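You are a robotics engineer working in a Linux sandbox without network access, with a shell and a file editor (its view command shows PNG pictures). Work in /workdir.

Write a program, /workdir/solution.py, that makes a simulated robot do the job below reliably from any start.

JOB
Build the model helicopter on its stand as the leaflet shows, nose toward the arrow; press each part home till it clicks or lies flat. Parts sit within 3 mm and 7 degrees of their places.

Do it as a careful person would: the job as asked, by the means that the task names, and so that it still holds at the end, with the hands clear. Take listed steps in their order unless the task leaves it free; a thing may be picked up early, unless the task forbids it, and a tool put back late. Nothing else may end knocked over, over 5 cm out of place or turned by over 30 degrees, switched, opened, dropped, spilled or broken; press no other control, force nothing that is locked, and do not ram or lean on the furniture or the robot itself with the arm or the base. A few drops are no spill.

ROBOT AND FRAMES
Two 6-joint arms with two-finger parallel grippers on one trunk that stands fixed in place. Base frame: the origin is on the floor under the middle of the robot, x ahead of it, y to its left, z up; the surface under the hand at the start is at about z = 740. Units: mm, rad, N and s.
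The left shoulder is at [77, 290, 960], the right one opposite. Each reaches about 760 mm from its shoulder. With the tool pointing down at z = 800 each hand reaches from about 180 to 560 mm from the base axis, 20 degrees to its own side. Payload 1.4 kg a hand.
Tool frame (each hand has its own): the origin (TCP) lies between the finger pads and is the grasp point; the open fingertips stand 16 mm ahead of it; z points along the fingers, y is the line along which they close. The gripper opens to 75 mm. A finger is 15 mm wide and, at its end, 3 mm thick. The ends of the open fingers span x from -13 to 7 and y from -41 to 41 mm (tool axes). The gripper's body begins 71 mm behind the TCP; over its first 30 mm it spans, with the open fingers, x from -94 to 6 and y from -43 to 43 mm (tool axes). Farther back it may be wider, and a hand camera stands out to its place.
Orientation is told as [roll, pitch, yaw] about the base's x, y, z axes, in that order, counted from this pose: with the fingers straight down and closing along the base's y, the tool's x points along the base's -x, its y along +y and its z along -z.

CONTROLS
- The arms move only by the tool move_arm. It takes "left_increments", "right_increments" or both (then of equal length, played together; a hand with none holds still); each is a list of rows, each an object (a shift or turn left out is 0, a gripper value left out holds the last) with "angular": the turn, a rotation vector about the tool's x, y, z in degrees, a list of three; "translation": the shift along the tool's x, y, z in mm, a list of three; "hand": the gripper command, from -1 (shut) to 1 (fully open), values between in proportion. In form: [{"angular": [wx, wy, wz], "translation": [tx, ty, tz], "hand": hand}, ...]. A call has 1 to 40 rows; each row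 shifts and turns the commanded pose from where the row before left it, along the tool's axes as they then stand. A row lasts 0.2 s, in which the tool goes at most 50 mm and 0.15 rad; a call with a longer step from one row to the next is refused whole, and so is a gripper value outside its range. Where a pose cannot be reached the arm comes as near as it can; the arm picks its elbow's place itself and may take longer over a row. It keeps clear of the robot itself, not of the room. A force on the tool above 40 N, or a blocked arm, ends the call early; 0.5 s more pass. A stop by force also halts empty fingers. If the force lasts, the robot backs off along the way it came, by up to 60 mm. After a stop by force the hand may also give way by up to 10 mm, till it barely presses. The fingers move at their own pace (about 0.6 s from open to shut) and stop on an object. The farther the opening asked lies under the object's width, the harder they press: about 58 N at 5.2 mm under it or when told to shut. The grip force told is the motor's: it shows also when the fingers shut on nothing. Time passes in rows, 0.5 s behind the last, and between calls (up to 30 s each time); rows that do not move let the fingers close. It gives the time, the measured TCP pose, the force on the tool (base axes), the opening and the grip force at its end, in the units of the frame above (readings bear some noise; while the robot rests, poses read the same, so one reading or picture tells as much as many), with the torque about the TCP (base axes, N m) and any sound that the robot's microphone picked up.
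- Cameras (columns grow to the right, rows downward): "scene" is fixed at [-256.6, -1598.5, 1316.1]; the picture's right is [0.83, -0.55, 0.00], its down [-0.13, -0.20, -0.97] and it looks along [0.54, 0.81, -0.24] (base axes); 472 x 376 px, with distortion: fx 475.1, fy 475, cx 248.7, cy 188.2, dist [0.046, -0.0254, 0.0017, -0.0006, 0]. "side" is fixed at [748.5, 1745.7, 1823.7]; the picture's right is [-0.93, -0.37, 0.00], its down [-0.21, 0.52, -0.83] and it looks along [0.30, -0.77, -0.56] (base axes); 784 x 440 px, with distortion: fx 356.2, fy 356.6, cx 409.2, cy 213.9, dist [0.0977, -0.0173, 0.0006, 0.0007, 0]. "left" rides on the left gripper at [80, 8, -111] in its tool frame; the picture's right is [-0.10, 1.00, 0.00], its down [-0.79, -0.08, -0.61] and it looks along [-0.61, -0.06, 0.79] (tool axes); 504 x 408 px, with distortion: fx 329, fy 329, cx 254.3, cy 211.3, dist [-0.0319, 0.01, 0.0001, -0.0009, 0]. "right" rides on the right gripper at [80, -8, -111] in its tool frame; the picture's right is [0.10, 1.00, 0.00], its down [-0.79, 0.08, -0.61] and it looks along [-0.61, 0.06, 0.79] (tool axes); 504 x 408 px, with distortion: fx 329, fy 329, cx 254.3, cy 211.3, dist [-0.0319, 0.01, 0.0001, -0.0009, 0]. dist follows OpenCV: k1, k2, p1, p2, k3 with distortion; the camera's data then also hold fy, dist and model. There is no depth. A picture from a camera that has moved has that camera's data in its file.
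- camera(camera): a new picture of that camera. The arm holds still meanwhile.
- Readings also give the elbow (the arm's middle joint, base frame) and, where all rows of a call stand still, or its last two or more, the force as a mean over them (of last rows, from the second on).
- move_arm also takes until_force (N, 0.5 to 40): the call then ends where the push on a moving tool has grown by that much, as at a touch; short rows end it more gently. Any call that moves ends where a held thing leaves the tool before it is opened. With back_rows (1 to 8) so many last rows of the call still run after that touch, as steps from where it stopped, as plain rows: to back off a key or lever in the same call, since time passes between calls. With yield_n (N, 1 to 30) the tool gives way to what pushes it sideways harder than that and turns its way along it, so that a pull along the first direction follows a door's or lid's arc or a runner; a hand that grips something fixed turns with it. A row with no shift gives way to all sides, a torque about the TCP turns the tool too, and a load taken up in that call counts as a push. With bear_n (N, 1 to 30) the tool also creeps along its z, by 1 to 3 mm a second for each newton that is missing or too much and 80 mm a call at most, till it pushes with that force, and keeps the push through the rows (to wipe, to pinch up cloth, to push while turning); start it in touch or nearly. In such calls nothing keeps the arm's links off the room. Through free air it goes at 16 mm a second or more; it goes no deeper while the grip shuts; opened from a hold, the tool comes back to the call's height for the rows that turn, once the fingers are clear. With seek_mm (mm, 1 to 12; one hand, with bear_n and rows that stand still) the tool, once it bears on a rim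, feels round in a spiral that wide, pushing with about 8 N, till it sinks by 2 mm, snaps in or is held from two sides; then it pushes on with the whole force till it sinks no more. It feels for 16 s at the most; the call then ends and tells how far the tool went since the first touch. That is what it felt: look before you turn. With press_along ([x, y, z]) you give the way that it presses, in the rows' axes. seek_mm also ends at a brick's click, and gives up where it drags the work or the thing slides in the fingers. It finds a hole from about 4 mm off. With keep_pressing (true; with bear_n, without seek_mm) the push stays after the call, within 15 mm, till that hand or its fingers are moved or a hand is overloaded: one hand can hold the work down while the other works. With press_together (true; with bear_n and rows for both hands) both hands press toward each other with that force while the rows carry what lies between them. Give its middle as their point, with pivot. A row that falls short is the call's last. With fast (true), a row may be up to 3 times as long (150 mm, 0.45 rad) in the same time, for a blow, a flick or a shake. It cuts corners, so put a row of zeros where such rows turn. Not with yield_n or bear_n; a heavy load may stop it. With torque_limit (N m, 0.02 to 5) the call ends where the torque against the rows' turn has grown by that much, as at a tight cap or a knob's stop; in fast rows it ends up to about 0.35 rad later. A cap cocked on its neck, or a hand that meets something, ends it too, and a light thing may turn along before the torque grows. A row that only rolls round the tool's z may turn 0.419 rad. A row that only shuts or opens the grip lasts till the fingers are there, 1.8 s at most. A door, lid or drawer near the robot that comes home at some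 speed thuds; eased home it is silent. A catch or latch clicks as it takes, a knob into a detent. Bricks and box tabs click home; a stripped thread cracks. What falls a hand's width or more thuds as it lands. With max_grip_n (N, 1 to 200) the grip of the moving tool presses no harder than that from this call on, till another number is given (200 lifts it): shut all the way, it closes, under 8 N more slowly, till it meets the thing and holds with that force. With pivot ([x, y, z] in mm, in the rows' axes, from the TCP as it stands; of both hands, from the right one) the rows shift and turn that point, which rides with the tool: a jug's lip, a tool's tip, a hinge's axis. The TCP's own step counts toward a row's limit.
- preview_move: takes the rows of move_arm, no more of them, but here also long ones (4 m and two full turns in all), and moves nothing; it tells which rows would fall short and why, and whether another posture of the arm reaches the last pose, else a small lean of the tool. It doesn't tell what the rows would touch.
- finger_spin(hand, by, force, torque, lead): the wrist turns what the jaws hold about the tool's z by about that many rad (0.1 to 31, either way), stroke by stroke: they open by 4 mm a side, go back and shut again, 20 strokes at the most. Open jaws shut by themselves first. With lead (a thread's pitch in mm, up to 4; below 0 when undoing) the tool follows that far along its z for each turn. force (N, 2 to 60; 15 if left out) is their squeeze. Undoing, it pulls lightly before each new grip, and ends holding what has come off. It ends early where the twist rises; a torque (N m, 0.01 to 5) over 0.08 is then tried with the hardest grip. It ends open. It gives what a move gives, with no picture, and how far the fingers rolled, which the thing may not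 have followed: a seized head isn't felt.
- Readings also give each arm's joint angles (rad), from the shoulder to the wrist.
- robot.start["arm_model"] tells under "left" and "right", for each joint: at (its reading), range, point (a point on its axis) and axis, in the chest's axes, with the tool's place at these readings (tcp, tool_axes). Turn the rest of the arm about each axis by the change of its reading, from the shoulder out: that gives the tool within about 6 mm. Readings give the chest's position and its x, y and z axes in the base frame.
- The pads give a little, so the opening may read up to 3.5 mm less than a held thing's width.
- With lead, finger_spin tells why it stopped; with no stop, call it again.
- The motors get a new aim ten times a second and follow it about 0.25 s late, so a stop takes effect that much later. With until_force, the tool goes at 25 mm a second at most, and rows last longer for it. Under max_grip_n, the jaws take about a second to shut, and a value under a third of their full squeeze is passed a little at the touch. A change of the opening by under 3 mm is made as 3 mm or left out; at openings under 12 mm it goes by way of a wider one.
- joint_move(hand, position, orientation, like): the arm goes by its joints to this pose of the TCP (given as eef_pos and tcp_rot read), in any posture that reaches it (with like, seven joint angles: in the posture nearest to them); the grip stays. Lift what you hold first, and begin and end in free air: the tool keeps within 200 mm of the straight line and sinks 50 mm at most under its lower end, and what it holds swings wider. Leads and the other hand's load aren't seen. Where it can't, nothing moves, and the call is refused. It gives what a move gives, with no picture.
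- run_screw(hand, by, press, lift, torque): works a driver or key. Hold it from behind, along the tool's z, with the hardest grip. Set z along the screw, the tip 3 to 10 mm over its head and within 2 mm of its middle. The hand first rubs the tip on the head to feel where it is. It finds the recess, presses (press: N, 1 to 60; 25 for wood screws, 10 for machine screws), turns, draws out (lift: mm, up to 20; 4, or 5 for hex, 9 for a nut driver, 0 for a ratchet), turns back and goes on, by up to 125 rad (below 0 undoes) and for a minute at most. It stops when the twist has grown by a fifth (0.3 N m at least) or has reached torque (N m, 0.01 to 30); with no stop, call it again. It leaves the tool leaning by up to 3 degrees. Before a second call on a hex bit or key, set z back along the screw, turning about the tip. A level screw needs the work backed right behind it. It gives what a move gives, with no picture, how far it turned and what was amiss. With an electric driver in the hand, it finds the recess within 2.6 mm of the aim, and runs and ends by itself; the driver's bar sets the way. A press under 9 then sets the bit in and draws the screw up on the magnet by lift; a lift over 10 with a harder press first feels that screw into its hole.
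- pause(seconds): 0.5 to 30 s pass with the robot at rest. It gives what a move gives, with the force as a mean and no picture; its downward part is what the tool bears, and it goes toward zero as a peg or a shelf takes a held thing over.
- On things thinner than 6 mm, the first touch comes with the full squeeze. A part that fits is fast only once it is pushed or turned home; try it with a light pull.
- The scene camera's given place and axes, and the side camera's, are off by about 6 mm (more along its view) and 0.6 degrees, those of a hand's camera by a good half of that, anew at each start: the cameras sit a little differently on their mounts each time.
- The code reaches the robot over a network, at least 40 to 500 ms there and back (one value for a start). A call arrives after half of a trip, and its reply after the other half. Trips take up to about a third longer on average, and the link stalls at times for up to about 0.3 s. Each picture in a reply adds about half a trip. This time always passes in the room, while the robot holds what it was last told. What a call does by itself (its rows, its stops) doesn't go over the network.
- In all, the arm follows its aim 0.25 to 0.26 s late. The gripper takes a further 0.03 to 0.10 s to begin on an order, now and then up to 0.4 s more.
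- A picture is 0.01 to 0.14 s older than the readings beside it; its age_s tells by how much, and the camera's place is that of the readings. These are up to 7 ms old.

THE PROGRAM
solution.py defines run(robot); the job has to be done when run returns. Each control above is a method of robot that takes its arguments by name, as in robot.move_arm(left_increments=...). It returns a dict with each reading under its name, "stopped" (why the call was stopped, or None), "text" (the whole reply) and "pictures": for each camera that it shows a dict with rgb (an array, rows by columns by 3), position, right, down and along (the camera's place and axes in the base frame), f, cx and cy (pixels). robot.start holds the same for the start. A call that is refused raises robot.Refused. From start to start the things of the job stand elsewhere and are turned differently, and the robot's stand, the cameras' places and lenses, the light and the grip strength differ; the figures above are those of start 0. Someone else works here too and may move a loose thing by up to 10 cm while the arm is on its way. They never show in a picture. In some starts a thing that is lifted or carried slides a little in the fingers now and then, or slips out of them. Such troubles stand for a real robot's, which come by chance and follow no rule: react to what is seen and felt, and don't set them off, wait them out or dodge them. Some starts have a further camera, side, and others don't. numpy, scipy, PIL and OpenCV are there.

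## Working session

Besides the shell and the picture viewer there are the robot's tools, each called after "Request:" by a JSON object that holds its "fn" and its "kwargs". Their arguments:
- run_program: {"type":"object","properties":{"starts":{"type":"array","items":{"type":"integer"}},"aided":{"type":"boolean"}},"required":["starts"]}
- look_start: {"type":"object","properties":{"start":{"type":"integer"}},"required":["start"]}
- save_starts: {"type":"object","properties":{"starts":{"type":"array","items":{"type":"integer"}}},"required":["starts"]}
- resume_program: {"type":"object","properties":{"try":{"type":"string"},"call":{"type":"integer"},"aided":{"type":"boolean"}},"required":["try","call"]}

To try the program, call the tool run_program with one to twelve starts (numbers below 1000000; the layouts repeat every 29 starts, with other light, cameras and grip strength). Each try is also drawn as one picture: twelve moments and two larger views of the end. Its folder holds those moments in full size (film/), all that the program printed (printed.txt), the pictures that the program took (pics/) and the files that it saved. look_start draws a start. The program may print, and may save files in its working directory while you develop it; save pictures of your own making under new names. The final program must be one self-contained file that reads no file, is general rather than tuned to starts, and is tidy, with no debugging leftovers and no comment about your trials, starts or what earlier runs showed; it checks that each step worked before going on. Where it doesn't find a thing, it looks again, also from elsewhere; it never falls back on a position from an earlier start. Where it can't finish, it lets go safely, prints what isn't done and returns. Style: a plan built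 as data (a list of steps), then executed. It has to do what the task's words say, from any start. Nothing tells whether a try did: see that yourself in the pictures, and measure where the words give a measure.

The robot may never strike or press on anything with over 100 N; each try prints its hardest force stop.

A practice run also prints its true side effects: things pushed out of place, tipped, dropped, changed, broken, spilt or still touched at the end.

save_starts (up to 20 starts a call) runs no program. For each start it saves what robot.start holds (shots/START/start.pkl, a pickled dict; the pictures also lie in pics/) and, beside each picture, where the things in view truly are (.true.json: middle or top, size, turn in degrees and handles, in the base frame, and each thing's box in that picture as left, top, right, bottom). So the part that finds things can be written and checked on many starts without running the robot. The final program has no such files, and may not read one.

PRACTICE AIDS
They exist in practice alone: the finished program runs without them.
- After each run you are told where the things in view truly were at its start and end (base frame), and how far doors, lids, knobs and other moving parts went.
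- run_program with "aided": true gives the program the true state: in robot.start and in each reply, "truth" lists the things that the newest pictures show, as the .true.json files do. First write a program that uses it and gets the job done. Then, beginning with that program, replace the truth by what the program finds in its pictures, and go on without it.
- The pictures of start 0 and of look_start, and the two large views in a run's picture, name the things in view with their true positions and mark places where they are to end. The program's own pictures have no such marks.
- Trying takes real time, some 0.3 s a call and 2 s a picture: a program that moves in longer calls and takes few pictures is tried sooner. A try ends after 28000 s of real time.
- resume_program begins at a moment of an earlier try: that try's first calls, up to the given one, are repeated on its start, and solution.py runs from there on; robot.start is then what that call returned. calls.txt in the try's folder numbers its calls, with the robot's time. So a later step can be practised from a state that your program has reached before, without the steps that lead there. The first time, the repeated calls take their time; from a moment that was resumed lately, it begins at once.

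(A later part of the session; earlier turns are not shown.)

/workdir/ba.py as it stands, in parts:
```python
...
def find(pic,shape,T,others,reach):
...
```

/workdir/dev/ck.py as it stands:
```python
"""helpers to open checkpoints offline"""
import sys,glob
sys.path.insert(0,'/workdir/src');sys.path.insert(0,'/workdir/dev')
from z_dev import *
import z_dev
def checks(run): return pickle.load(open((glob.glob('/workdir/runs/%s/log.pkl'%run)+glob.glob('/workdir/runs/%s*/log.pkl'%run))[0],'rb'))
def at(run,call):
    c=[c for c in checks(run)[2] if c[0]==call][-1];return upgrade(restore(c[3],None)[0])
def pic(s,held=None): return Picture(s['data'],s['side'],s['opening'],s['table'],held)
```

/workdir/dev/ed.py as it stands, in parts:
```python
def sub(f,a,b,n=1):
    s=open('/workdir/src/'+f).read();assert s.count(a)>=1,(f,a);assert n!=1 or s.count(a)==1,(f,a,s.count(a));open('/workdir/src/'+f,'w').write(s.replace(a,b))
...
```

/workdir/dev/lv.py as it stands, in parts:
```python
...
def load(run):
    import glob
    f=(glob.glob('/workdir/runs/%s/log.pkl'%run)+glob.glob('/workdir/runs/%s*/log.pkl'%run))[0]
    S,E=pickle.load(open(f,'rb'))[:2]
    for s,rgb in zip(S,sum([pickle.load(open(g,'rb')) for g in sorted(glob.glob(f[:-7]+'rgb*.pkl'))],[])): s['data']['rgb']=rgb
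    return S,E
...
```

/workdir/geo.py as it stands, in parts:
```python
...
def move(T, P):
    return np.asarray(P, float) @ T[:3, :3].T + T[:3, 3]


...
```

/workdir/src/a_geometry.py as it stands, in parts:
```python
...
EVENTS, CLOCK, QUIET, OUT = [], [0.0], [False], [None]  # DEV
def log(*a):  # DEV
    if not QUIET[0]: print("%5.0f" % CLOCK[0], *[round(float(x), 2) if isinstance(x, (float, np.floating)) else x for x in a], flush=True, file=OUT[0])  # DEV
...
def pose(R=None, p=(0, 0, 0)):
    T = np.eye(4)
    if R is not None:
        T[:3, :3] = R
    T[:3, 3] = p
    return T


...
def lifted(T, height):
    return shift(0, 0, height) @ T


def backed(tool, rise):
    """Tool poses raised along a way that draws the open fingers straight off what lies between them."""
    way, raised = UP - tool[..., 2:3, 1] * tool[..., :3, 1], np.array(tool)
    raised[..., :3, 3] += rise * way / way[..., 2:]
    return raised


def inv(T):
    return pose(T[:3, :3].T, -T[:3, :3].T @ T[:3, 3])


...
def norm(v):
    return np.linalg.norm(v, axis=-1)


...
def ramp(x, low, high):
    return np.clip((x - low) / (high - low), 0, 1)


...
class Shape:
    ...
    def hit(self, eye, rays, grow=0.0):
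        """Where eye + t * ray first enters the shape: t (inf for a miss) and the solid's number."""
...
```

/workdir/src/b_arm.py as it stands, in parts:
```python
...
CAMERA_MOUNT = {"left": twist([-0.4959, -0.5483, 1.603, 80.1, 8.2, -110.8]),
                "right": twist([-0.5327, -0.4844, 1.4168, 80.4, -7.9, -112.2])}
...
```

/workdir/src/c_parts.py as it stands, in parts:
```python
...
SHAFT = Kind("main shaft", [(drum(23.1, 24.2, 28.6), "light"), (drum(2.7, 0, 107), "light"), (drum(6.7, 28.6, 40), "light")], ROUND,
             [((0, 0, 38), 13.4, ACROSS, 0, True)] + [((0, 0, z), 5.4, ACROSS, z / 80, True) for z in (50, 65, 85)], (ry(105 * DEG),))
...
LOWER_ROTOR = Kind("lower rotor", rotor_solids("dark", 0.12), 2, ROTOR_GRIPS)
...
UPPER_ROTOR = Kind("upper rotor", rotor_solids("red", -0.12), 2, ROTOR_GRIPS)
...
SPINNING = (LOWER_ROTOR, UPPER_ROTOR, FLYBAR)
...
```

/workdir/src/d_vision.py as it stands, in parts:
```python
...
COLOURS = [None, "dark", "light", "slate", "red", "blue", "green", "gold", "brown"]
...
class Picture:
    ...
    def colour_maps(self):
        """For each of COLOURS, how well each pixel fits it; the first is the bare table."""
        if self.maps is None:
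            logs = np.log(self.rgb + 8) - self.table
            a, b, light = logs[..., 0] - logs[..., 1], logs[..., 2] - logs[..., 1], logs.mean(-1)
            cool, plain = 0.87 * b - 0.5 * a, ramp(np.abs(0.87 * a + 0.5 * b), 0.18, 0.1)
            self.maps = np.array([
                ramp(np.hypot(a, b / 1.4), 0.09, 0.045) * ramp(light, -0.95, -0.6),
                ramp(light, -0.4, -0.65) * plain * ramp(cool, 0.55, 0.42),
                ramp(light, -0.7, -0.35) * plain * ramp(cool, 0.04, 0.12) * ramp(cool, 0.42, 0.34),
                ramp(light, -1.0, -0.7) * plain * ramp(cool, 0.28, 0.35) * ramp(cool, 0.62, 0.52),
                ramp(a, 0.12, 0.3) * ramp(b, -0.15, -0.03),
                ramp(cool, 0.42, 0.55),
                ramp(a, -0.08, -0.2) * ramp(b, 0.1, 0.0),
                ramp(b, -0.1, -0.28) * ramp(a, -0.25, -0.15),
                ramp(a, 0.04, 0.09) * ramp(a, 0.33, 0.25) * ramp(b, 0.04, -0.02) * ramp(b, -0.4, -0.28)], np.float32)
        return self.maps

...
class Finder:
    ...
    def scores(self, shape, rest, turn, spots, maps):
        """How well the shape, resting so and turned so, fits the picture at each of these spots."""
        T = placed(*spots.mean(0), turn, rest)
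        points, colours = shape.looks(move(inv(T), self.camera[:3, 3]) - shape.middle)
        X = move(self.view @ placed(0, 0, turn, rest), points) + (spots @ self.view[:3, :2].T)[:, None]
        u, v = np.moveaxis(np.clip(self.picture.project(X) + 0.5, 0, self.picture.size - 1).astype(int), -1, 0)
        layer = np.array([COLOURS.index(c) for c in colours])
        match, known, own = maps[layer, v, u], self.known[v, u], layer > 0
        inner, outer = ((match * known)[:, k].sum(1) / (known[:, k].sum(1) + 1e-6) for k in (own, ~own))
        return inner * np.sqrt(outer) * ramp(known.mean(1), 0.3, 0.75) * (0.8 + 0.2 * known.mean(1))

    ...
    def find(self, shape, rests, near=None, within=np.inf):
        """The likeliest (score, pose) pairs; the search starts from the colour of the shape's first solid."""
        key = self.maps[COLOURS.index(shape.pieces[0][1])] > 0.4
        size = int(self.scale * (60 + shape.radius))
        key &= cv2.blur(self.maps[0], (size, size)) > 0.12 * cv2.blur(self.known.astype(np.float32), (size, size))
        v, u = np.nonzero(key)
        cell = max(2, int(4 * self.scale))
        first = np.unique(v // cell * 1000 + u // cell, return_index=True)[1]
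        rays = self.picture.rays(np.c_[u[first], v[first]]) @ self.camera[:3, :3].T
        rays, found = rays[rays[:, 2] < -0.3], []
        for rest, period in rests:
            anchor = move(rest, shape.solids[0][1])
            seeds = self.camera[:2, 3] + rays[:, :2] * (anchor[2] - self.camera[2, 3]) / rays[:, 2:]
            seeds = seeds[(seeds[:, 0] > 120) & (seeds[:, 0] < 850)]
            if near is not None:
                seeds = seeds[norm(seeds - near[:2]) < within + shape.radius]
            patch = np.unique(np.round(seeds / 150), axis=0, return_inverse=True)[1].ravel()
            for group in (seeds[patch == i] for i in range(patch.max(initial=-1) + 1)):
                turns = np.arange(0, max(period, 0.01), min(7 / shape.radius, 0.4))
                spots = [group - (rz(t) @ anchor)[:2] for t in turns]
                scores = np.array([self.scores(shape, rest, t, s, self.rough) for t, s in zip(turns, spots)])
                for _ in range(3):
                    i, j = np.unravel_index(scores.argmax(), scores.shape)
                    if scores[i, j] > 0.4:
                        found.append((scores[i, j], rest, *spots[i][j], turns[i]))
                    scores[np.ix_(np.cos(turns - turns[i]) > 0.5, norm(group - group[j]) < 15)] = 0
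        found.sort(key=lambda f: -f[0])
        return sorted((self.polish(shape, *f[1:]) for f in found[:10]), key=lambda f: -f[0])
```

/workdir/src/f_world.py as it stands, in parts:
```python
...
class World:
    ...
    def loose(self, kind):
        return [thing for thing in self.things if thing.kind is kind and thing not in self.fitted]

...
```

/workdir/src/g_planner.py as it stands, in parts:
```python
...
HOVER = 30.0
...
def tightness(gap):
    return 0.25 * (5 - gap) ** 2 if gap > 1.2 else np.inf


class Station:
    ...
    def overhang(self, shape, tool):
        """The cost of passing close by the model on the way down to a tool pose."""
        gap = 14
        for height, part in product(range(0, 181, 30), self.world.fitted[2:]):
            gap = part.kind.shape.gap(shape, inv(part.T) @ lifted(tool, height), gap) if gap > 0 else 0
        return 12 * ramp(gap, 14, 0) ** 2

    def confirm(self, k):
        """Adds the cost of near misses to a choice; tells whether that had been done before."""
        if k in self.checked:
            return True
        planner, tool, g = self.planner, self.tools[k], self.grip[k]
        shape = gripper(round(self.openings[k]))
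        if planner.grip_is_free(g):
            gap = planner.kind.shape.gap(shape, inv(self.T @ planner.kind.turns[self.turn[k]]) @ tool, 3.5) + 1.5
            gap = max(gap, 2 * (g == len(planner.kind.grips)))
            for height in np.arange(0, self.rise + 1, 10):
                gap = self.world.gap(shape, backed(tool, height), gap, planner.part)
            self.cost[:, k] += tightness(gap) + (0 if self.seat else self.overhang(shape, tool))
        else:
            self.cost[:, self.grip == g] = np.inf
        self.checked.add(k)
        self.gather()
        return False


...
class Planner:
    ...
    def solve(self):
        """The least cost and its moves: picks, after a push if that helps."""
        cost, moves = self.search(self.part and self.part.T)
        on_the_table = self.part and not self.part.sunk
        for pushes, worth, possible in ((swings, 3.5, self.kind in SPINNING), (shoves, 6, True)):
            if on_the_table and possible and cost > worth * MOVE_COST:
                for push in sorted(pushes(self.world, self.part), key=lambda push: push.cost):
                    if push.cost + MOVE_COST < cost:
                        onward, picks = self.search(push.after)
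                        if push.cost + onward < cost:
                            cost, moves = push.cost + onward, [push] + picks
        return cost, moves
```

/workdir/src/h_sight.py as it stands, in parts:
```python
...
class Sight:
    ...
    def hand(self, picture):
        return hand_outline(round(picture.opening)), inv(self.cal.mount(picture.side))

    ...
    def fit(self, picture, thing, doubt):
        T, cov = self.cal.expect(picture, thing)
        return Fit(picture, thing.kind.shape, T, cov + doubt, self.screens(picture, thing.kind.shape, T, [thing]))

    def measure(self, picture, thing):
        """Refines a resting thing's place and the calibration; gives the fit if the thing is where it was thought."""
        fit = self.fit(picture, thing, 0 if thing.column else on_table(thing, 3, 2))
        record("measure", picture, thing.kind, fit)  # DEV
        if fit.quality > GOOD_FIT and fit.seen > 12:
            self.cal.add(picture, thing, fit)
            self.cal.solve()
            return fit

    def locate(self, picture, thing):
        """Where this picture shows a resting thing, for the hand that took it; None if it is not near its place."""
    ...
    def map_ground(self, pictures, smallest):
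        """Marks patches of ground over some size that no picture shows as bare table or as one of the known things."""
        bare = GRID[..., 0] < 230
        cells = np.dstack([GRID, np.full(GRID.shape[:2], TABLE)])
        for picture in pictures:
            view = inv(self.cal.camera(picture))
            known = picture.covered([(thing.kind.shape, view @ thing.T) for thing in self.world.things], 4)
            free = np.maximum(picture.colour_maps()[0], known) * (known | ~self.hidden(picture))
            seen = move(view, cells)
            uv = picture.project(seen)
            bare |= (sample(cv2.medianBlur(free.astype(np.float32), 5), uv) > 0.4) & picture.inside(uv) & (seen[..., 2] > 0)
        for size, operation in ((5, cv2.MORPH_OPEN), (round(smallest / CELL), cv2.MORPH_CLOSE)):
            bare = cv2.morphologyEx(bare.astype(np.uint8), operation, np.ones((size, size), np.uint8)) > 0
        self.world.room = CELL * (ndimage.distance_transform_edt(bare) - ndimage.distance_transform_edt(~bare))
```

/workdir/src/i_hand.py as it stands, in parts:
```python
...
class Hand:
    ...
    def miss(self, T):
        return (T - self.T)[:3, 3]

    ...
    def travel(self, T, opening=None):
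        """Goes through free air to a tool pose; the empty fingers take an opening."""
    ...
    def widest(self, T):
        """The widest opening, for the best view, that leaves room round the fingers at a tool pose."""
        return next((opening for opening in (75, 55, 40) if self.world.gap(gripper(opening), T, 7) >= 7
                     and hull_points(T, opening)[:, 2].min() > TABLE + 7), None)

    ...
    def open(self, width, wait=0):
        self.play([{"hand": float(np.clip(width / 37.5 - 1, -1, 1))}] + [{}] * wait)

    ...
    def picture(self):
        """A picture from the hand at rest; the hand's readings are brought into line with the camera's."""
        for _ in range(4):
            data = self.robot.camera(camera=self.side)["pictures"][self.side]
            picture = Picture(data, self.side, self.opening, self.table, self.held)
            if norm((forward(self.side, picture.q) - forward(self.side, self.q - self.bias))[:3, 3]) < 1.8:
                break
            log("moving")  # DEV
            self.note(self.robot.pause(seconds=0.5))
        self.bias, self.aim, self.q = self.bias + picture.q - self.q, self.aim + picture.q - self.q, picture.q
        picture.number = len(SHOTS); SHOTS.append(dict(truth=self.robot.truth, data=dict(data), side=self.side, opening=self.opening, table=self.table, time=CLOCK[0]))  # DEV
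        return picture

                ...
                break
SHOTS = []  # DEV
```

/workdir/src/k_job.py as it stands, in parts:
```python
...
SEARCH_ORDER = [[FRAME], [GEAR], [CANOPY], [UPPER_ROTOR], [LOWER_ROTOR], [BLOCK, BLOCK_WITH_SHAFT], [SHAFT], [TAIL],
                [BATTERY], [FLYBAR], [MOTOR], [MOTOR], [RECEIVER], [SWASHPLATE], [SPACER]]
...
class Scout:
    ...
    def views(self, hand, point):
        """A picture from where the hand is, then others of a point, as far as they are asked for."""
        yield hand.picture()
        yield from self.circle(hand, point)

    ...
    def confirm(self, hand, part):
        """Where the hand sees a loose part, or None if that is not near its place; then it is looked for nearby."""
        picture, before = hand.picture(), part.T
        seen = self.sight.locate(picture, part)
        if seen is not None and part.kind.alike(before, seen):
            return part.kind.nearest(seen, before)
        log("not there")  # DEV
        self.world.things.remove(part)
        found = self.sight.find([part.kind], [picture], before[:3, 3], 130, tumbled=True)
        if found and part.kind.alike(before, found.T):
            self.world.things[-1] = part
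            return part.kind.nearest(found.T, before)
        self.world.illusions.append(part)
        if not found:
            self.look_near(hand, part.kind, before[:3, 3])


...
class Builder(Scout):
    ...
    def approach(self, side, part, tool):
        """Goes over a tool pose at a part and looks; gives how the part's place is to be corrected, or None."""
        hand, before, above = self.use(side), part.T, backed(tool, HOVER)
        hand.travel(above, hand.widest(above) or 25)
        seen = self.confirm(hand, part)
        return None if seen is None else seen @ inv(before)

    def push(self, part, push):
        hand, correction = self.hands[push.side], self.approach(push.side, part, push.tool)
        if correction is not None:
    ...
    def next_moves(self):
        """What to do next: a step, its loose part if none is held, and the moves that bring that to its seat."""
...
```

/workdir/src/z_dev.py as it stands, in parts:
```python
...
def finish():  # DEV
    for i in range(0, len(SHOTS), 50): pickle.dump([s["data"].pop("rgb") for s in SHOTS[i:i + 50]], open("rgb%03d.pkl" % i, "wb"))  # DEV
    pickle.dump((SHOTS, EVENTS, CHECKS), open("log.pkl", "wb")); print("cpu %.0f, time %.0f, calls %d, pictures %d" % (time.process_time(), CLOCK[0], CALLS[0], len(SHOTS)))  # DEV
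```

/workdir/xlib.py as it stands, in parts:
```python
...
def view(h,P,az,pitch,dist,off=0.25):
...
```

View /workdir/v/a.png

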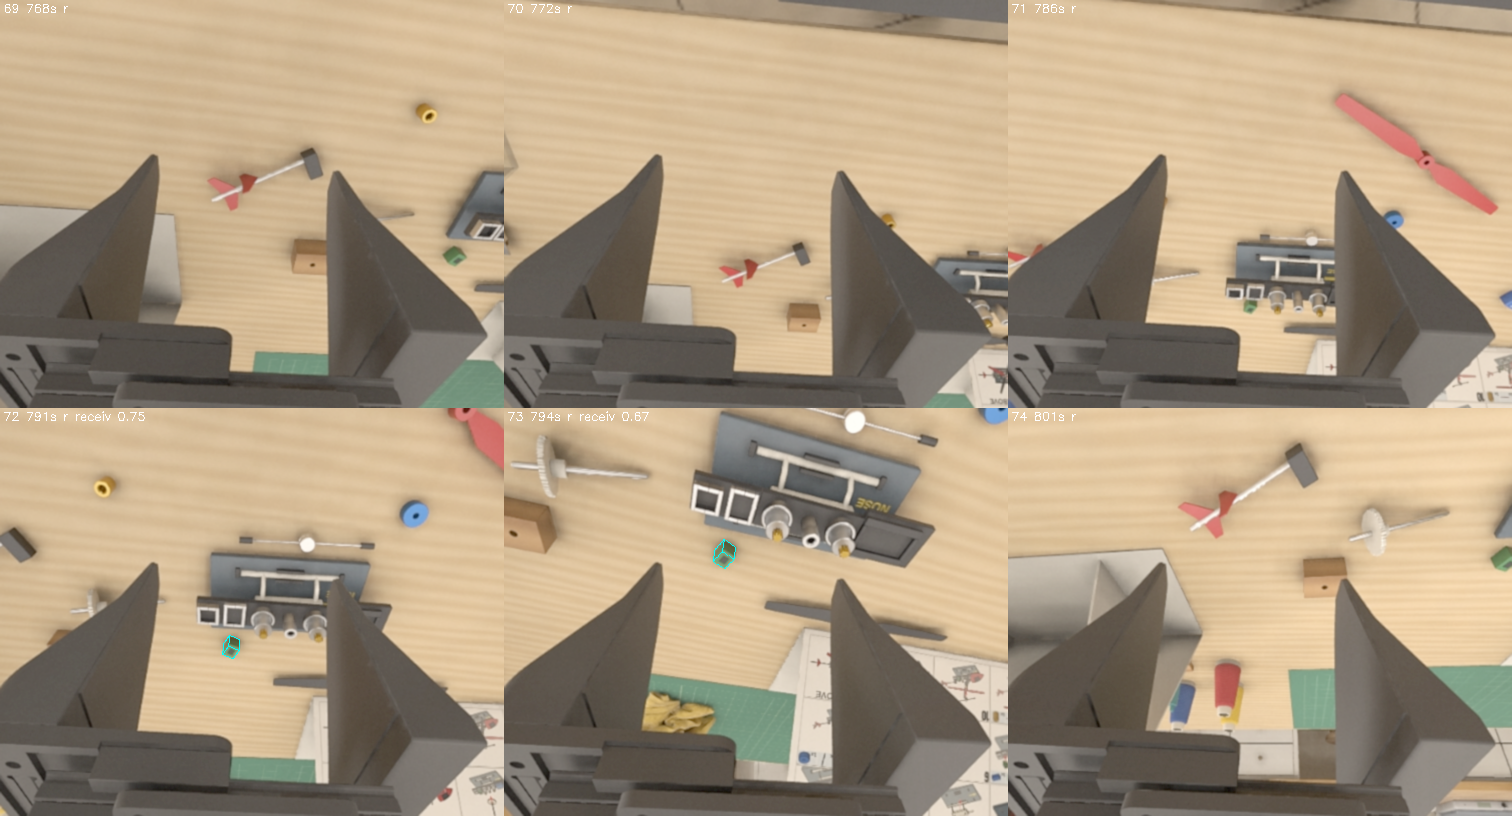

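```bash
cd /workdir && export OMP_NUM_THREADS=1; python dev/lv.py 030_start19 61 62 64 77 79 95 c=3 bright guess
```

```text
(no output)
```

View /workdir/v/a.png

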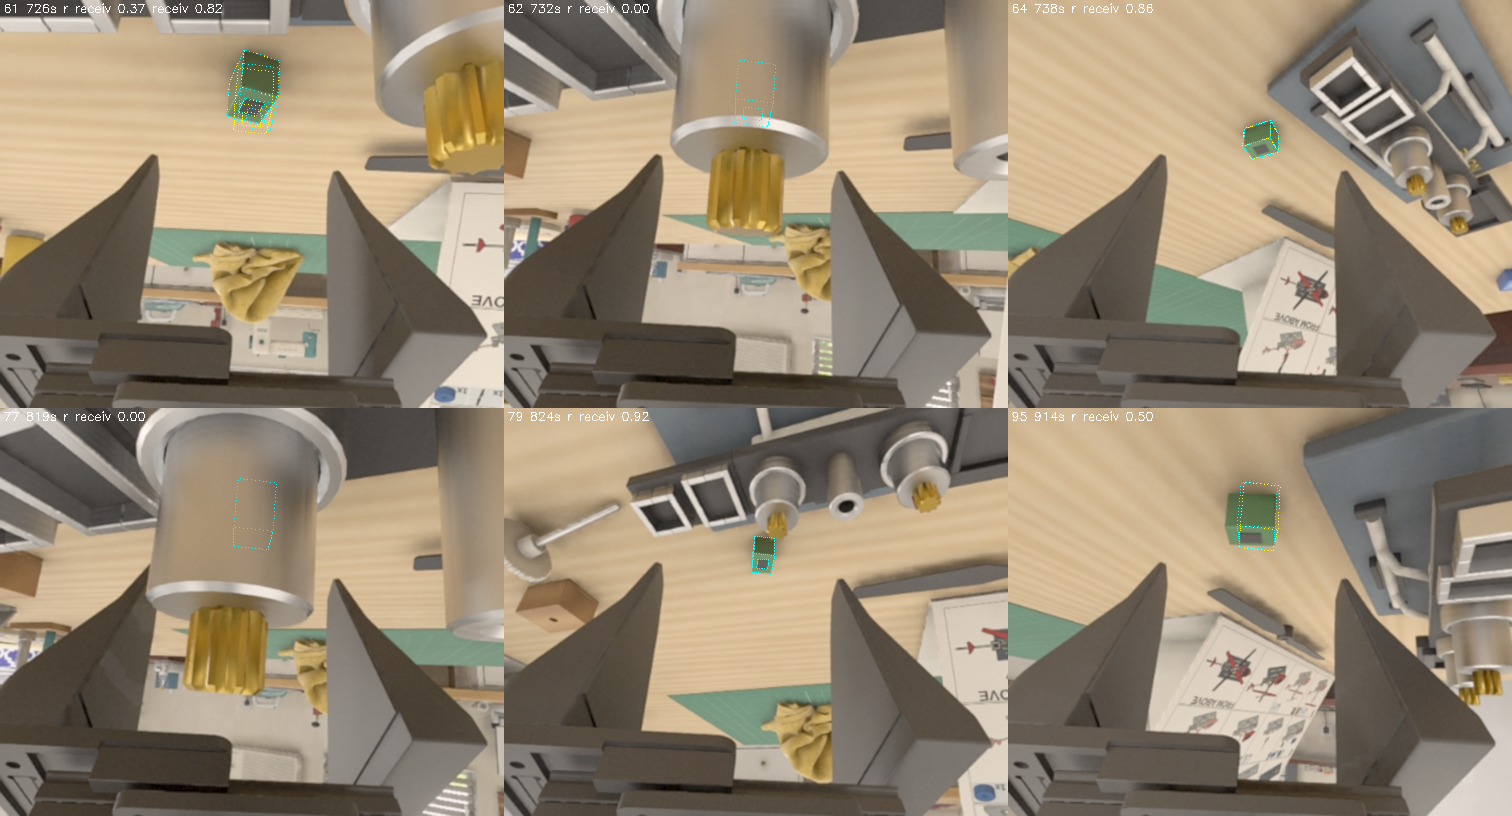

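```bash
cd /workdir && for f in runs/02[2-9]*/log.txt runs/030*/log.txt; do n=$(grep -c '^ *[0-9]* ==' $f); echo "$f moves=$n last=$(tail -1 $f | cut -c1-5) $(grep -B6 -A3 'DROPPED' $f | grep -E '==|left the tool|DROPPED|find|thud' | cut -c1-110 | sed 's/ (right hand)//;s/ (left hand)//;s/the held thing left the tool/LEFT/;s/  */ /g' | tr '\n' '|' | cut -c1-700)"; done
```

```text
runs/022_start0/log.txt moves=48 last= 1555 
runs/022_start1/log.txt moves=42 last= 1319 
runs/022_start2/log.txt moves=97 last= 3572 
runs/022_start3/log.txt moves=26 last= 1027 
runs/022_start5/log.txt moves=4 last=  223 
runs/022_start6/log.txt moves=0 last=   27 
runs/023_start0/log.txt moves=48 last= 1597 
runs/023_start11/log.txt moves=18 last=  949 
runs/023_start2/log.txt moves=43 last= 1783 
runs/023_start3/log.txt moves=37 last= 1468  622 == main shaft r+60w12| 653 > stopped in row 4: LEFT| 653 DROPPED| 680 find main shaft 0.58 0.11 0.09 0.10 0.17 0.12 0.10 0.26 0.09 0.09 0.14 0.06 0.07 0.14 [477.9 -20.9 770.3| 680 == main shaft r-42/t28s-18w5 r+75w5|
runs/023_start5/log.txt moves=55 last= 2598 
runs/023_start6/log.txt moves=50 last= 2128 
runs/024_start5/log.txt moves=1 last= 2141 
runs/025_start0/log.txt moves=38 last= 1409 
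runs/025_start12/log.txt moves=96 last= 3681  1354 == canopy l+0w46 l+0w46| 1378 > stopped in row 5: LEFT| 1378 DROPPED| 1407 find canopy 0.70 0.11 0.09 0.10 0.10 0.10 0.17 0.07 0.12 0.12 0.08 0.07 0.07 0.05 [457.6 335.3 740. ]| 1407 == canopy l+0w46 l+0w46|
runs/025_start14/log.txt moves=40 last= 1584 
runs/025_start16/log.txt moves=9 last=  358 
runs/025_start3/log.txt moves=41 last= 1489 
runs/025_start4/log.txt moves=37 last= 1620  764 == main shaft r-65w5| 766 > stopped in row 5: LEFT| 766 DROPPED|
runs/025_start7/log.txt moves=41 last= 1378  625 == battery l+14w23| 628 > stopped in row 11: LEFT| 628 DROPPED| 655 find battery 0.82 0.82 0.82 0.61 0.17 0.29 0.49 0.70 0.49 0.24 0.16 0.16 0.47 [514.3 346. 740. ]| 655 == battery l+0w23 l+0w23|
runs/025_start8/log.txt moves=12 last=  540 
runs/026_start0/log.txt moves=0 last= 
runs/028_start16/log.txt moves=49 last= 1957 
runs/029_start8/log.txt moves=4 last=  691 
runs/030_start10/log.txt moves=0 last=  137 
runs/030_start12/log.txt moves=61 last= 3530  925 == motor r+0w17 l+45w18 l-45w18| 929 > stopped in row 12: LEFT| 929 DROPPED| 929 find motor 0.50 0.34 0.09 0.11 0.09 [475.1 -89.3 749.1]| 929 == motor r+45w18 r-45w18 l+0w18 l+0w18| 2519 == upper rotor l-9w16| 2522 > heard: thud| 2522 > stopped in row 8: LEFT| 2522 DROPPED| 2522 find upper rotor 0.15 0.17 0.12 0.39 0.09 0.14 0.24 0.25 0.18 0.09 0.08 0.04 0.07 [346.7 9.2 740. ]| 2530 find upper rotor 0.53 0.24 0.17 0.12 0.14 0.11 0.14 0.22 0.20 0.14 0.11 0.11 0.11 0.10 [346.7 6.8 740.|
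runs/030_start13/log.txt moves=0 last=  155 
runs/030_start15/log.txt moves=33 last= 1564 
runs/030_start17/log.txt moves=40 last= 1660 
runs/030_start18/log.txt moves=0 last=  138 
runs/030_start19/log.txt moves=55 last= 2135 
runs/030_start20/log.txt moves=41 last= 1896 
runs/030_start21/log.txt moves=40 last= 1570  457 == motor r-40w18 r+50w18 r+0w18 r+0w18| 496 > stopped in row 5: LEFT| 496 DROPPED| 496 find motor 0.52 0.23 0.04 [ 244.2 -423.4 749.1]| 496 == motor r-10w18 r-10w18 r+45w18 r-45w18| 523 == motor r-10w17 r+45w18 r-45w18| 538 > stopped in row 7: LEFT| 538 DROPPED| 538 find motor 0.15 0.26 0.25 0.21 0.07 0.03 [ 330.4 -244.9 749.1]| 546 find motor 0.39 0.33 0.14 0.09 0.23 0.08 0.05 [ 330.7 -244.7 749.1]|
runs/030_start22/log.txt moves=0 last=  139 
runs/030_start23/log.txt moves=0 last=  148 
runs/030_start9/log.txt moves=0 last=  154 
```

```bash
cd /workdir && export OMP_NUM_THREADS=1; cat > dev/mem.py <<'E'
import resource,sys,time
def rss(t): print(t,resource.getrusage(resource.RUSAGE_SELF).ru_maxrss//1024,'MB', '%.1f s'%time.process_time())
sys.path.insert(0,'/workdir/dev')
from ck import *
rss('import')
S,E,C=checks('030_start15')
for s,r in zip(S,pickle.load(open('runs/030_start15/rgb000.pkl','rb'))): s['data']['rgb']=r
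b=at('030_start15',C[0][0]);w=b.world;rss('load')
P=[pic(s) for s in S[:12]];rss('pics')
w.things=[w.stand]
for kinds in SEARCH_ORDER:
    if kinds != [SHAFT] or not w.loose(SHAFT): b.sight.find(kinds,P)
rss('find')
b.sight.map_ground(P,35);rss('map')
b.next_moves();rss('plan')
E
python dev/mem.py | cut -c1-120; cat dev/plantest.py; cat build.py
```

```text
import 92 MB 0.5 s
load 137 MB 0.5 s
pics 172 MB 0.6 s
    0 find frame 0.59 0.24 0.59 0.24 [533.3 259.3 740. ]
    0 find landing gear 0.71 0.74 0.12 0.13 0.05 0.04 0.30 [356.4 163.7 739.9]
    0 find canopy 0.70 0.13 0.09 0.14 0.15 0.14 0.14 [379.  413.4 740. ]
    0 find upper rotor 0.57 0.41 0.57 0.22 0.35 0.13 0.04 [ 667.8 -178.   740. ]
    0 find lower rotor 0.64 0.67 0.58 0.24 0.15 0.42 0.21 [618.9 167.8 740. ]
    0 find shaft block 0.72 0.29 0.28 0.17 0.10 0.09 0.08 0.02 0.03 0.04 [ 580.5 -267.1  740. ]
    0 find main shaft 0.56 0.16 0.09 0.07 0.09 0.16 0.11 [ 466.5 -319.9  770.3]
    0 find tail boom 0.72 0.22 [ 511.1 -206.9  740. ]
    0 find battery 0.74 0.73 [294.2 326.3 740. ]
    0 find flybar 0.60 0.07 0.08 0.08 0.06 0.03 0.05 [ 332.9 -179.4  740. ]
    0 find motor 0.56 0.57 0.56 0.47 0.57 0.19 0.11 [ 454.1 -143.5  749.1]
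    0 find motor 0.56 0.57 [375.   40.5 749.1]
    0 find receiver 0.59 0.57 0.25 0.25 0.26 0.18 0.26 [ 520.6 -131.7  740. ]
    0 find swashplate 0.63 [585.5 -96.4 740. ]
    0 find spacer 0.58 [ 476.  -391.7  740. ]
find 467 MB 54.4 s
map 467 MB 54.5 s
plan 477 MB 64.7 s
import sys,json,glob,time
sys.path.insert(0,'/workdir/src')
from k_job import *
np.set_printoptions(precision=1,suppress=True,linewidth=220)
K={'building stand':STAND,'flight battery':BATTERY,'swashplate':SWASHPLATE,'lower rotor':LOWER_ROTOR,'upper rotor':UPPER_ROTOR,'rotor spacer':SPACER,'landing gear':GEAR,'helicopter frame':FRAME,'main shaft':SHAFT,'tail boom':TAIL,'shaft block':BLOCK,'motor':MOTOR,'receiver':RECEIVER,'canopy':CANOPY,'flybar':FLYBAR}
def truth_pose(t,alt=0):
    k=K[t['name']];rest=k.rests[0][0]
    if k is TAIL and t['tilt']: rest=k.rests[1+alt][0]
    if k is SHAFT and not t['tilt']: rest=lifted(IN_BLOCK,TABLE)
    if k is MOTOR and not t['tilt']: rest=k.rests[1][0]
    T=placed(0,0,t['yaw']*DEG,rest);T[:2,3]+=np.array(t['centre'][:2])-move(T,k.shape.middle)[:2];return k,T
def layout(s):
    th={}
    for f in glob.glob(f'/workdir/shots/{s}/pics/*.true.json'):
        for t in json.load(open(f))['things']: th[t['name'],tuple(t['centre'])]=t
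    w=World();w.things=[Thing(*truth_pose(t,s%2)) for t in th.values() if t['name'] in K]
    w.set_stand([t for t in w.things if t.kind is STAND][0]);return w
def lean(T): return '%+d'%(np.degrees(np.arccos(-T[2,2]))*(-1 if T[2,0]>0 else 1))+('/t%d'%np.degrees(np.arcsin(T[2,1])) if abs(T[2,1])>.05 else '')
def desc(p): return ' '.join('SW:'+a.side[0]+lean(a.tool)+'@%d'%norm((a.end-a.tool)[:3,3]) if isinstance(a,Push) else a.side[0]+lean(a.tool)+('s%d'%(a.skew/DEG) if a.skew else '')+('b' if not a.fits else '') for a in p)
def do(w,part,moves):
    w.things.remove(part);T=moves[0].after if isinstance(moves[0],Push) else moves[1].station.T
    w.things.append(Thing(part.kind,T))
if __name__=='__main__':
  for s in (map(int,sys.argv[1:]) if sys.argv[1:] else range(29)):
    w=layout(s);out=[];t0=time.time();b=Builder.__new__(Builder);b.world=w;b.early_moves_left={st:4 for st in PLAN}
    for i,st in enumerate(PLAN):
        while (e:=min(b.early_moves(),key=lambda a:a[0],default=None)):
            e=(e[2],e[3],e[1]);b.early_moves_left[e[0]]-=1
            out.append('[%d:%s %.0f %s]'%(i,e[1].kind.name[:5],e[1].later,desc(e[2])));do(w,*e[1:])
        c=w.loose(st.kind)
        if c:
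            (cost,p),part=min(((Planner(w,st,x).solve(),x) for x in c),key=lambda a:a[0][0])
            if cost>(12 if st.kind not in(MOTOR,SHAFT,TAIL) else 16): out.append('%s %.0f(%s)'%(st.kind.name[:5],cost,desc(p)))
            w.things.remove(part)
        else: out.append(st.kind.name[:5]+'?')
        w.build(st)
    print(s,'%ds'%(time.time()-t0),'; '.join(out),flush=True)
"""python build.py [final] [extra.py]: concatenates src/*.py into solution.py"""
import glob,sys,re
final='final' in sys.argv;out=[]
for f in sorted(glob.glob('/workdir/src/[a-z]_*.py')):
    L=[l for l in open(f).read().split('\n') if not re.match(r'from [a-z]_\w+ import \*',l) and not(final and l.rstrip().endswith('# DEV'))]
    out.append('\n'.join(L).strip('\n'))
s='\n\n\n'.join(out)+'\n'
s=re.sub(r'\n{4,}','\n\n\n',s)
for a in sys.argv[1:]:
    if a.endswith('.py'): s+='\n'+open(a).read()
    elif a.startswith('@'):
        import pickle,base64
        run,call=a[1:].split(':');C=pickle.load(open((glob.glob('/workdir/runs/%s/log.pkl'%run)+glob.glob('/workdir/runs/%s*/log.pkl'%run))[0],'rb'))[2]
        c=[c for c in C if c[0]==int(call)][-1];print(c[:3]);s+='RESUME=%r\n'%base64.b64encode(c[3])
    elif '=' in a: s+=a+'\n'
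compile(s,'s','exec');open('/workdir/solution.py','w').write(s);print(len(s.split('\n')),'lines')
```

```bash
cd /workdir && cp -r src old/src_030 && python - <<'E'
import sys;sys.path.insert(0,'dev')
from ed import *
# memory
sub('src/d_vision.py','''"""For each of COLOURS, how well each pixel fits it; the first is the bare table."""''','''"""For each of COLOURS, how well each pixel fits it, from 0 to 255; the first is the bare table."""''')
sub('src/d_vision.py','self.maps = np.array([\n','self.maps = np.uint8(255 * np.array([\n')
sub('src/d_vision.py','ramp(b, -0.4, -0.28)], np.float32)','ramp(b, -0.4, -0.28)], np.float32))')
sub('src/d_vision.py','match, known, own = maps[layer, v, u], self.known[v, u], layer > 0','match, known, own = maps[layer, v, u] / 255, self.known[v, u], layer > 0')
sub('src/d_vision.py','[1])] > 0.4\n','[1])] > 100\n')
sub('src/d_vision.py','> 0.12 * cv2.blur(self.known','> 30 * cv2.blur(self.known')
sub('src/h_sight.py','np.maximum(picture.colour_maps()[0], known)','np.maximum(picture.colour_maps()[0] / 255, known)')
sub('src/i_hand.py','''time=CLOCK[0]))  # DEV''','''time=CLOCK[0])); keep(SHOTS)  # DEV''')
sub('src/i_hand.py','''SHOTS = []  # DEV''','''SHOTS = []  # DEV
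def keep(shots):  # DEV
    with open("rgb%03d.pkl" % ((len(shots) - 1) // 50 * 50), "ab") as f: pickle.dump([shots[-1]["data"].pop("rgb")], f)  # DEV''')
sub('src/z_dev.py','''    for i in range(0, len(SHOTS), 50): pickle.dump([s["data"].pop("rgb") for s in SHOTS[i:i + 50]], open("rgb%03d.pkl" % i, "wb"))  # DEV\n''','')
sub('src/z_dev.py','''print("cpu %.0f, time %.0f, calls %d, pictures %d" % (time.process_time(),''','''print("%d MB, cpu %.0f, time %.0f, calls %d, pictures %d" % (__import__("resource").getrusage(0).ru_maxrss // 1024, time.process_time(),''')
sub('dev/lv.py','''    for s,rgb in zip(S,sum([pickle.load(open(g,'rb')) for g in sorted(glob.glob(f[:-7]+'rgb*.pkl'))],[])): s['data']['rgb']=rgb''','''    def chunks(g):
        with open(g,'rb') as h:
            while h.peek(1): yield from pickle.load(h)
    for s,rgb in zip(S,[r for g in sorted(glob.glob(f[:-7]+'rgb*.pkl')) for r in chunks(g)]): s['data']['rgb']=rgb''')
# descent against the part itself, hidden views
sub('src/g_planner.py','''            gap = planner.kind.shape.gap(shape, inv(self.T @ planner.kind.turns[self.turn[k]]) @ tool, 3.5) + 1.5
            gap = max(gap, 2 * (g == len(planner.kind.grips)))
            for height in np.arange(0, self.rise + 1, 10):
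                gap = self.world.gap(shape, backed(tool, height), gap, planner.part)
            self.cost[:, k] += tightness(gap) + (0 if self.seat else self.overhang(shape, tool))
''','''            part, way = self.T @ planner.kind.turns[self.turn[k]], [backed(tool, h) for h in np.arange(0, self.rise + 1, 10)]
            gap = min(planner.kind.shape.gap(shape, inv(part) @ T, 3.5) for T in way[:4]) + 1.5
            gap = max(gap, 2 * (g == len(planner.kind.grips)))
            for T in way:
                gap = self.world.gap(shape, T, gap, planner.part)
            self.cost[:, k] += tightness(gap) + (0 if self.seat else self.overhang(shape, tool))
''')
sub('src/g_planner.py','''        """The cost of passing close by the model on the way down to a tool pose."""
        gap = 14
        for height, part in product(range(0, 181, 30), self.world.fitted[2:]):
            gap = part.kind.shape.gap(shape, inv(part.T) @ lifted(tool, height), gap) if gap > 0 else 0
        return 12 * ramp(gap, 14, 0) ** 2
''','''        """The cost of passing close by the model on the way down to a tool pose, and of the model blocking the view."""
        gap, hidden = 14, False
        eyes = [move(backed(tool, height), CAMERA_MOUNT["left"][:3, 3] * (1, 0, 1)) for height in (0, HOVER)]
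        for height, part in product(range(0, 181, 30), self.world.fitted[2:]):
            gap = part.kind.shape.gap(shape, inv(part.T) @ lifted(tool, height), gap) if gap > 0 else 0
        for eye, part in product(eyes, self.world.fitted):
            hidden |= part.kind.shape.hit(move(inv(part.T), eye), (move(tool, [[0, 0, 8]]) - eye) @ part.T[:3, :3], 3)[0][0] < 1
        return 12 * ramp(gap, 14, 0) ** 2 + 2.5 * hidden
''')
sub('src/h_sight.py','''    def measure(self, picture, thing):''','''    def shows(self, picture, thing):
        """Whether enough of a thing's place lies open to the camera to tell if it is there."""
        return self.fit(picture, thing, 0).seen > 18

    def measure(self, picture, thing):''')
sub('src/k_job.py','''        picture, before = hand.picture(), part.T
        seen = self.sight.locate(picture, part)
''','''        before = part.T
        for picture in self.views(hand, move(before, part.kind.shape.middle)):
            if self.sight.shows(picture, part):
                break
            log("hidden")  # DEV
        seen = self.sight.locate(picture, part)
''')
sub('src/k_job.py','''        seen = self.confirm(hand, part)
        return None if seen is None else seen @ inv(before)
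''','''        seen = self.confirm(hand, part)
        if seen is not None and norm(hand.miss(above)) > 15:
            hand.travel(above, hand.widest(above) or 25)
        return None if seen is None else seen @ inv(before)
''')
sub('src/g_planner.py','(swings, 3.5, self.kind in SPINNING)','(swings, 3.5, self.kind in (LOWER_ROTOR, UPPER_ROTOR))')
E
export OMP_NUM_THREADS=1; python dev/mem.py | cut -c1-100 | tail -6; time python dev/plantest.py 12
```

```text
    0 find receiver 0.59 0.57 0.25 0.25 0.26 0.18 0.26 [ 520.6 -131.7  740. ]
    0 find swashplate 0.63 [585.5 -96.4 740. ]
    0 find spacer 0.58 [ 476.  -391.7  740. ]
find 466 MB 54.1 s
map 466 MB 54.2 s
plan 522 MB 62.4 s
12 69s [0:flyba 21 SW:l-25/t24@40 l+40 l+40 l-14 l-14]; [0:flyba inf l+40 l+40 l-14 l-14]; [1:upper inf SW:l+50/t48@174 r+45b r+45b l-10 l-10]; [1:upper 16 r+45b r+45b l-10 l-10]; lower 16(SW:l-29/t-28@91 l+35 l+35 l+14 l+14)Traceback (most recent call last):
  File "<stdin>", line 4, in <module>
  File "/workdir/dev/ed.py", line 2, in sub
    s=open('/workdir/src/'+f).read();assert s.count(a)>=1,(f,a);assert n!=1 or s.count(a)==1,(f,a,s.count(a));open('/workdir/src/'+f,'w').write(s.replace(a,b))
      ~~~~^^^^^^^^^^^^^^^^^^^
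FileNotFoundError: [Errno 2] No such file or directory: '/workdir/src/src/d_vision.py'

real	1m9.695s
user	1m9.207s
sys	0m0.472s
```

```bash
cd /workdir && python - <<'E'
import sys;sys.path.insert(0,'dev')
from ed import *
# memory
sub('d_vision.py','''"""For each of COLOURS, how well each pixel fits it; the first is the bare table."""''','''"""For each of COLOURS, how well each pixel fits it, from 0 to 255; the first is the bare table."""''')
sub('d_vision.py','self.maps = np.array([\n','self.maps = np.uint8(255 * np.array([\n')
sub('d_vision.py','ramp(b, -0.4, -0.28)], np.float32)','ramp(b, -0.4, -0.28)], np.float32))')
sub('d_vision.py','match, known, own = maps[layer, v, u], self.known[v, u], layer > 0','match, known, own = maps[layer, v, u] / 255, self.known[v, u], layer > 0')
sub('d_vision.py','[1])] > 0.4\n','[1])] > 100\n')
sub('d_vision.py','> 0.12 * cv2.blur(self.known','> 30 * cv2.blur(self.known')
sub('h_sight.py','np.maximum(picture.colour_maps()[0], known)','np.maximum(picture.colour_maps()[0] / 255, known)')
sub('i_hand.py','''time=CLOCK[0]))  # DEV''','''time=CLOCK[0])); keep(SHOTS)  # DEV''')
sub('i_hand.py','''SHOTS = []  # DEV''','''SHOTS = []  # DEV
def keep(shots):  # DEV
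    with open("rgb%03d.pkl" % ((len(shots) - 1) // 50 * 50), "ab") as f: pickle.dump([shots[-1]["data"].pop("rgb")], f)  # DEV''')
sub('z_dev.py','''    for i in range(0, len(SHOTS), 50): pickle.dump([s["data"].pop("rgb") for s in SHOTS[i:i + 50]], open("rgb%03d.pkl" % i, "wb"))  # DEV\n''','')
sub('z_dev.py','''print("cpu %.0f, time %.0f, calls %d, pictures %d" % (time.process_time(),''','''print("%d MB, cpu %.0f, time %.0f, calls %d, pictures %d" % (__import__("resource").getrusage(0).ru_maxrss // 1024, time.process_time(),''')
sub('../dev/lv.py','''    for s,rgb in zip(S,sum([pickle.load(open(g,'rb')) for g in sorted(glob.glob(f[:-7]+'rgb*.pkl'))],[])): s['data']['rgb']=rgb''','''    def chunks(g):
        with open(g,'rb') as h:
            while h.peek(1): yield from pickle.load(h)
    for s,rgb in zip(S,[r for g in sorted(glob.glob(f[:-7]+'rgb*.pkl')) for r in chunks(g)]): s['data']['rgb']=rgb''')
# descent against the part itself, hidden views
sub('g_planner.py','''            gap = planner.kind.shape.gap(shape, inv(self.T @ planner.kind.turns[self.turn[k]]) @ tool, 3.5) + 1.5
            gap = max(gap, 2 * (g == len(planner.kind.grips)))
            for height in np.arange(0, self.rise + 1, 10):
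                gap = self.world.gap(shape, backed(tool, height), gap, planner.part)
            self.cost[:, k] += tightness(gap) + (0 if self.seat else self.overhang(shape, tool))
''','''            part, way = self.T @ planner.kind.turns[self.turn[k]], [backed(tool, h) for h in np.arange(0, self.rise + 1, 10)]
            gap = min(planner.kind.shape.gap(shape, inv(part) @ T, 3.5) for T in way[:4]) + 1.5
            gap = max(gap, 2 * (g == len(planner.kind.grips)))
            for T in way:
                gap = self.world.gap(shape, T, gap, planner.part)
            self.cost[:, k] += tightness(gap) + (0 if self.seat else self.overhang(shape, tool))
''')
sub('g_planner.py','''        """The cost of passing close by the model on the way down to a tool pose."""
        gap = 14
        for height, part in product(range(0, 181, 30), self.world.fitted[2:]):
            gap = part.kind.shape.gap(shape, inv(part.T) @ lifted(tool, height), gap) if gap > 0 else 0
        return 12 * ramp(gap, 14, 0) ** 2
''','''        """The cost of passing close by the model on the way down to a tool pose, and of the model blocking the view."""
        gap, hidden = 14, False
        eyes = [move(backed(tool, height), CAMERA_MOUNT["left"][:3, 3] * (1, 0, 1)) for height in (0, HOVER)]
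        for height, part in product(range(0, 181, 30), self.world.fitted[2:]):
            gap = part.kind.shape.gap(shape, inv(part.T) @ lifted(tool, height), gap) if gap > 0 else 0
        for eye, part in product(eyes, self.world.fitted):
            hidden |= part.kind.shape.hit(move(inv(part.T), eye), (move(tool, [[0, 0, 8]]) - eye) @ part.T[:3, :3], 3)[0][0] < 1
        return 12 * ramp(gap, 14, 0) ** 2 + 2.5 * hidden
''')
sub('h_sight.py','''    def measure(self, picture, thing):''','''    def shows(self, picture, thing):
        """Whether enough of a thing's place lies open to the camera to tell if it is there."""
        return self.fit(picture, thing, 0).seen > 18

    def measure(self, picture, thing):''')
sub('k_job.py','''        picture, before = hand.picture(), part.T
        seen = self.sight.locate(picture, part)
''','''        before = part.T
        for picture in self.views(hand, move(before, part.kind.shape.middle)):
            if self.sight.shows(picture, part):
                break
            log("hidden")  # DEV
        seen = self.sight.locate(picture, part)
''')
sub('k_job.py','''        seen = self.confirm(hand, part)
        return None if seen is None else seen @ inv(before)
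''','''        seen = self.confirm(hand, part)
        if seen is not None and norm(hand.miss(above)) > 15:
            hand.travel(above, hand.widest(above) or 25)
        return None if seen is None else seen @ inv(before)
''')
sub('g_planner.py','(swings, 3.5, self.kind in SPINNING)','(swings, 3.5, self.kind in (LOWER_ROTOR, UPPER_ROTOR))')
E
export OMP_NUM_THREADS=1; (python dev/mem.py | cut -c1-100 | tail -4) & time python dev/plantest.py 12; wait
```

```text
    0 find spacer 0.58 [ 476.  -391.7  740. ]
find 274 MB 46.8 s
map 274 MB 46.9 s
plan 402 MB 55.9 s
12 81s [0:upper inf SW:l+54/t53@71 l+40b l+40b l-10 l-10]; [0:upper inf l+40b l+40b l-10 l-10]; lower 16(SW:l-29/t-28@91 l+35 l+35 l+14 l+14); flyba 21(r+50 r+50 l-14 l-14)
real	1m21.592s
user	2m16.331s
sys	0m0.810s
```

```bash
cd /workdir && grep -h -A6 -E '== (upper|lower) rotor [lr][-+][0-9]+(/t-?[0-9]+)?w20' runs/02[2-9]*/log.txt runs/030*/log.txt | grep -E '==|shut|grip|missed|LEFT|left the' | cut -c1-150; export OMP_NUM_THREADS=1;  python dev/lv.py 030_start12 list | awk '$2>=300 && $2<=600' | grep -v '[lr] $'
```

```text
  356 == upper rotor l+45w20 l+45w20 l-10w17 l-10w17
  391 shut [-0.9  0.   0.9] width 19.5 20.19 [ 0.2 -0.1  0.2]
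  391 grip [-2.2 -0.1 -2.   0.2  0.   1. ] q 0.51 159 [np.float64(0.51), np.float64(0.51)]
  394 == upper rotor l+45w19 l-10w17 l-10w17
  437 == upper rotor r+45w20 r+45w20 l-10w17 l-10w17
  478    > stopped in row 1 (right hand): the held thing left the tool
  478 shut [-2.5 -1.8 -5.8] width 0.0 20.19 [0.6 0.3 0.4]
  478 missed [-2.9 -1.4 -5.6] 0.0 [0.6 0.3 0.4]
  484 == upper rotor r+45w20 r+45w20 l-10w17 l-10w17
  511 missed [17.1 12.5 -3.3] 32.5 [-1.8 -0.2  9.2]
30 315 l model:model_25:0.68 locate:landing gear:0.76
31 342 l measure:upper rotor:0.78
41 423 r measure:upper rotor:0.83
45 464 r measure:upper rotor:0.74
47 484 r measure:upper rotor:0.33 wide:upper rotor:0.74
48 501 r measure:upper rotor:0.31 wide:upper rotor:0.79
49 514 r measure:upper rotor:0.13
51 526 r measure:upper rotor:0.65
52 532 r measure:upper rotor:0.76
53 572 l measure:upper rotor:0.16 wide:upper rotor:0.67
54 588 l grip:upper rotor:0.48
```

```bash
cd /workdir && export OMP_NUM_THREADS=1; diff -rq src old/src_030; python dev/lv.py 030_start12 45-48 53-54 c=3 bright
```

```text
Files src/d_vision.py and old/src_030/d_vision.py differ
Files src/g_planner.py and old/src_030/g_planner.py differ
Files src/h_sight.py and old/src_030/h_sight.py differ
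Files src/i_hand.py and old/src_030/i_hand.py differ
Files src/k_job.py and old/src_030/k_job.py differ
Files src/z_dev.py and old/src_030/z_dev.py differ
```

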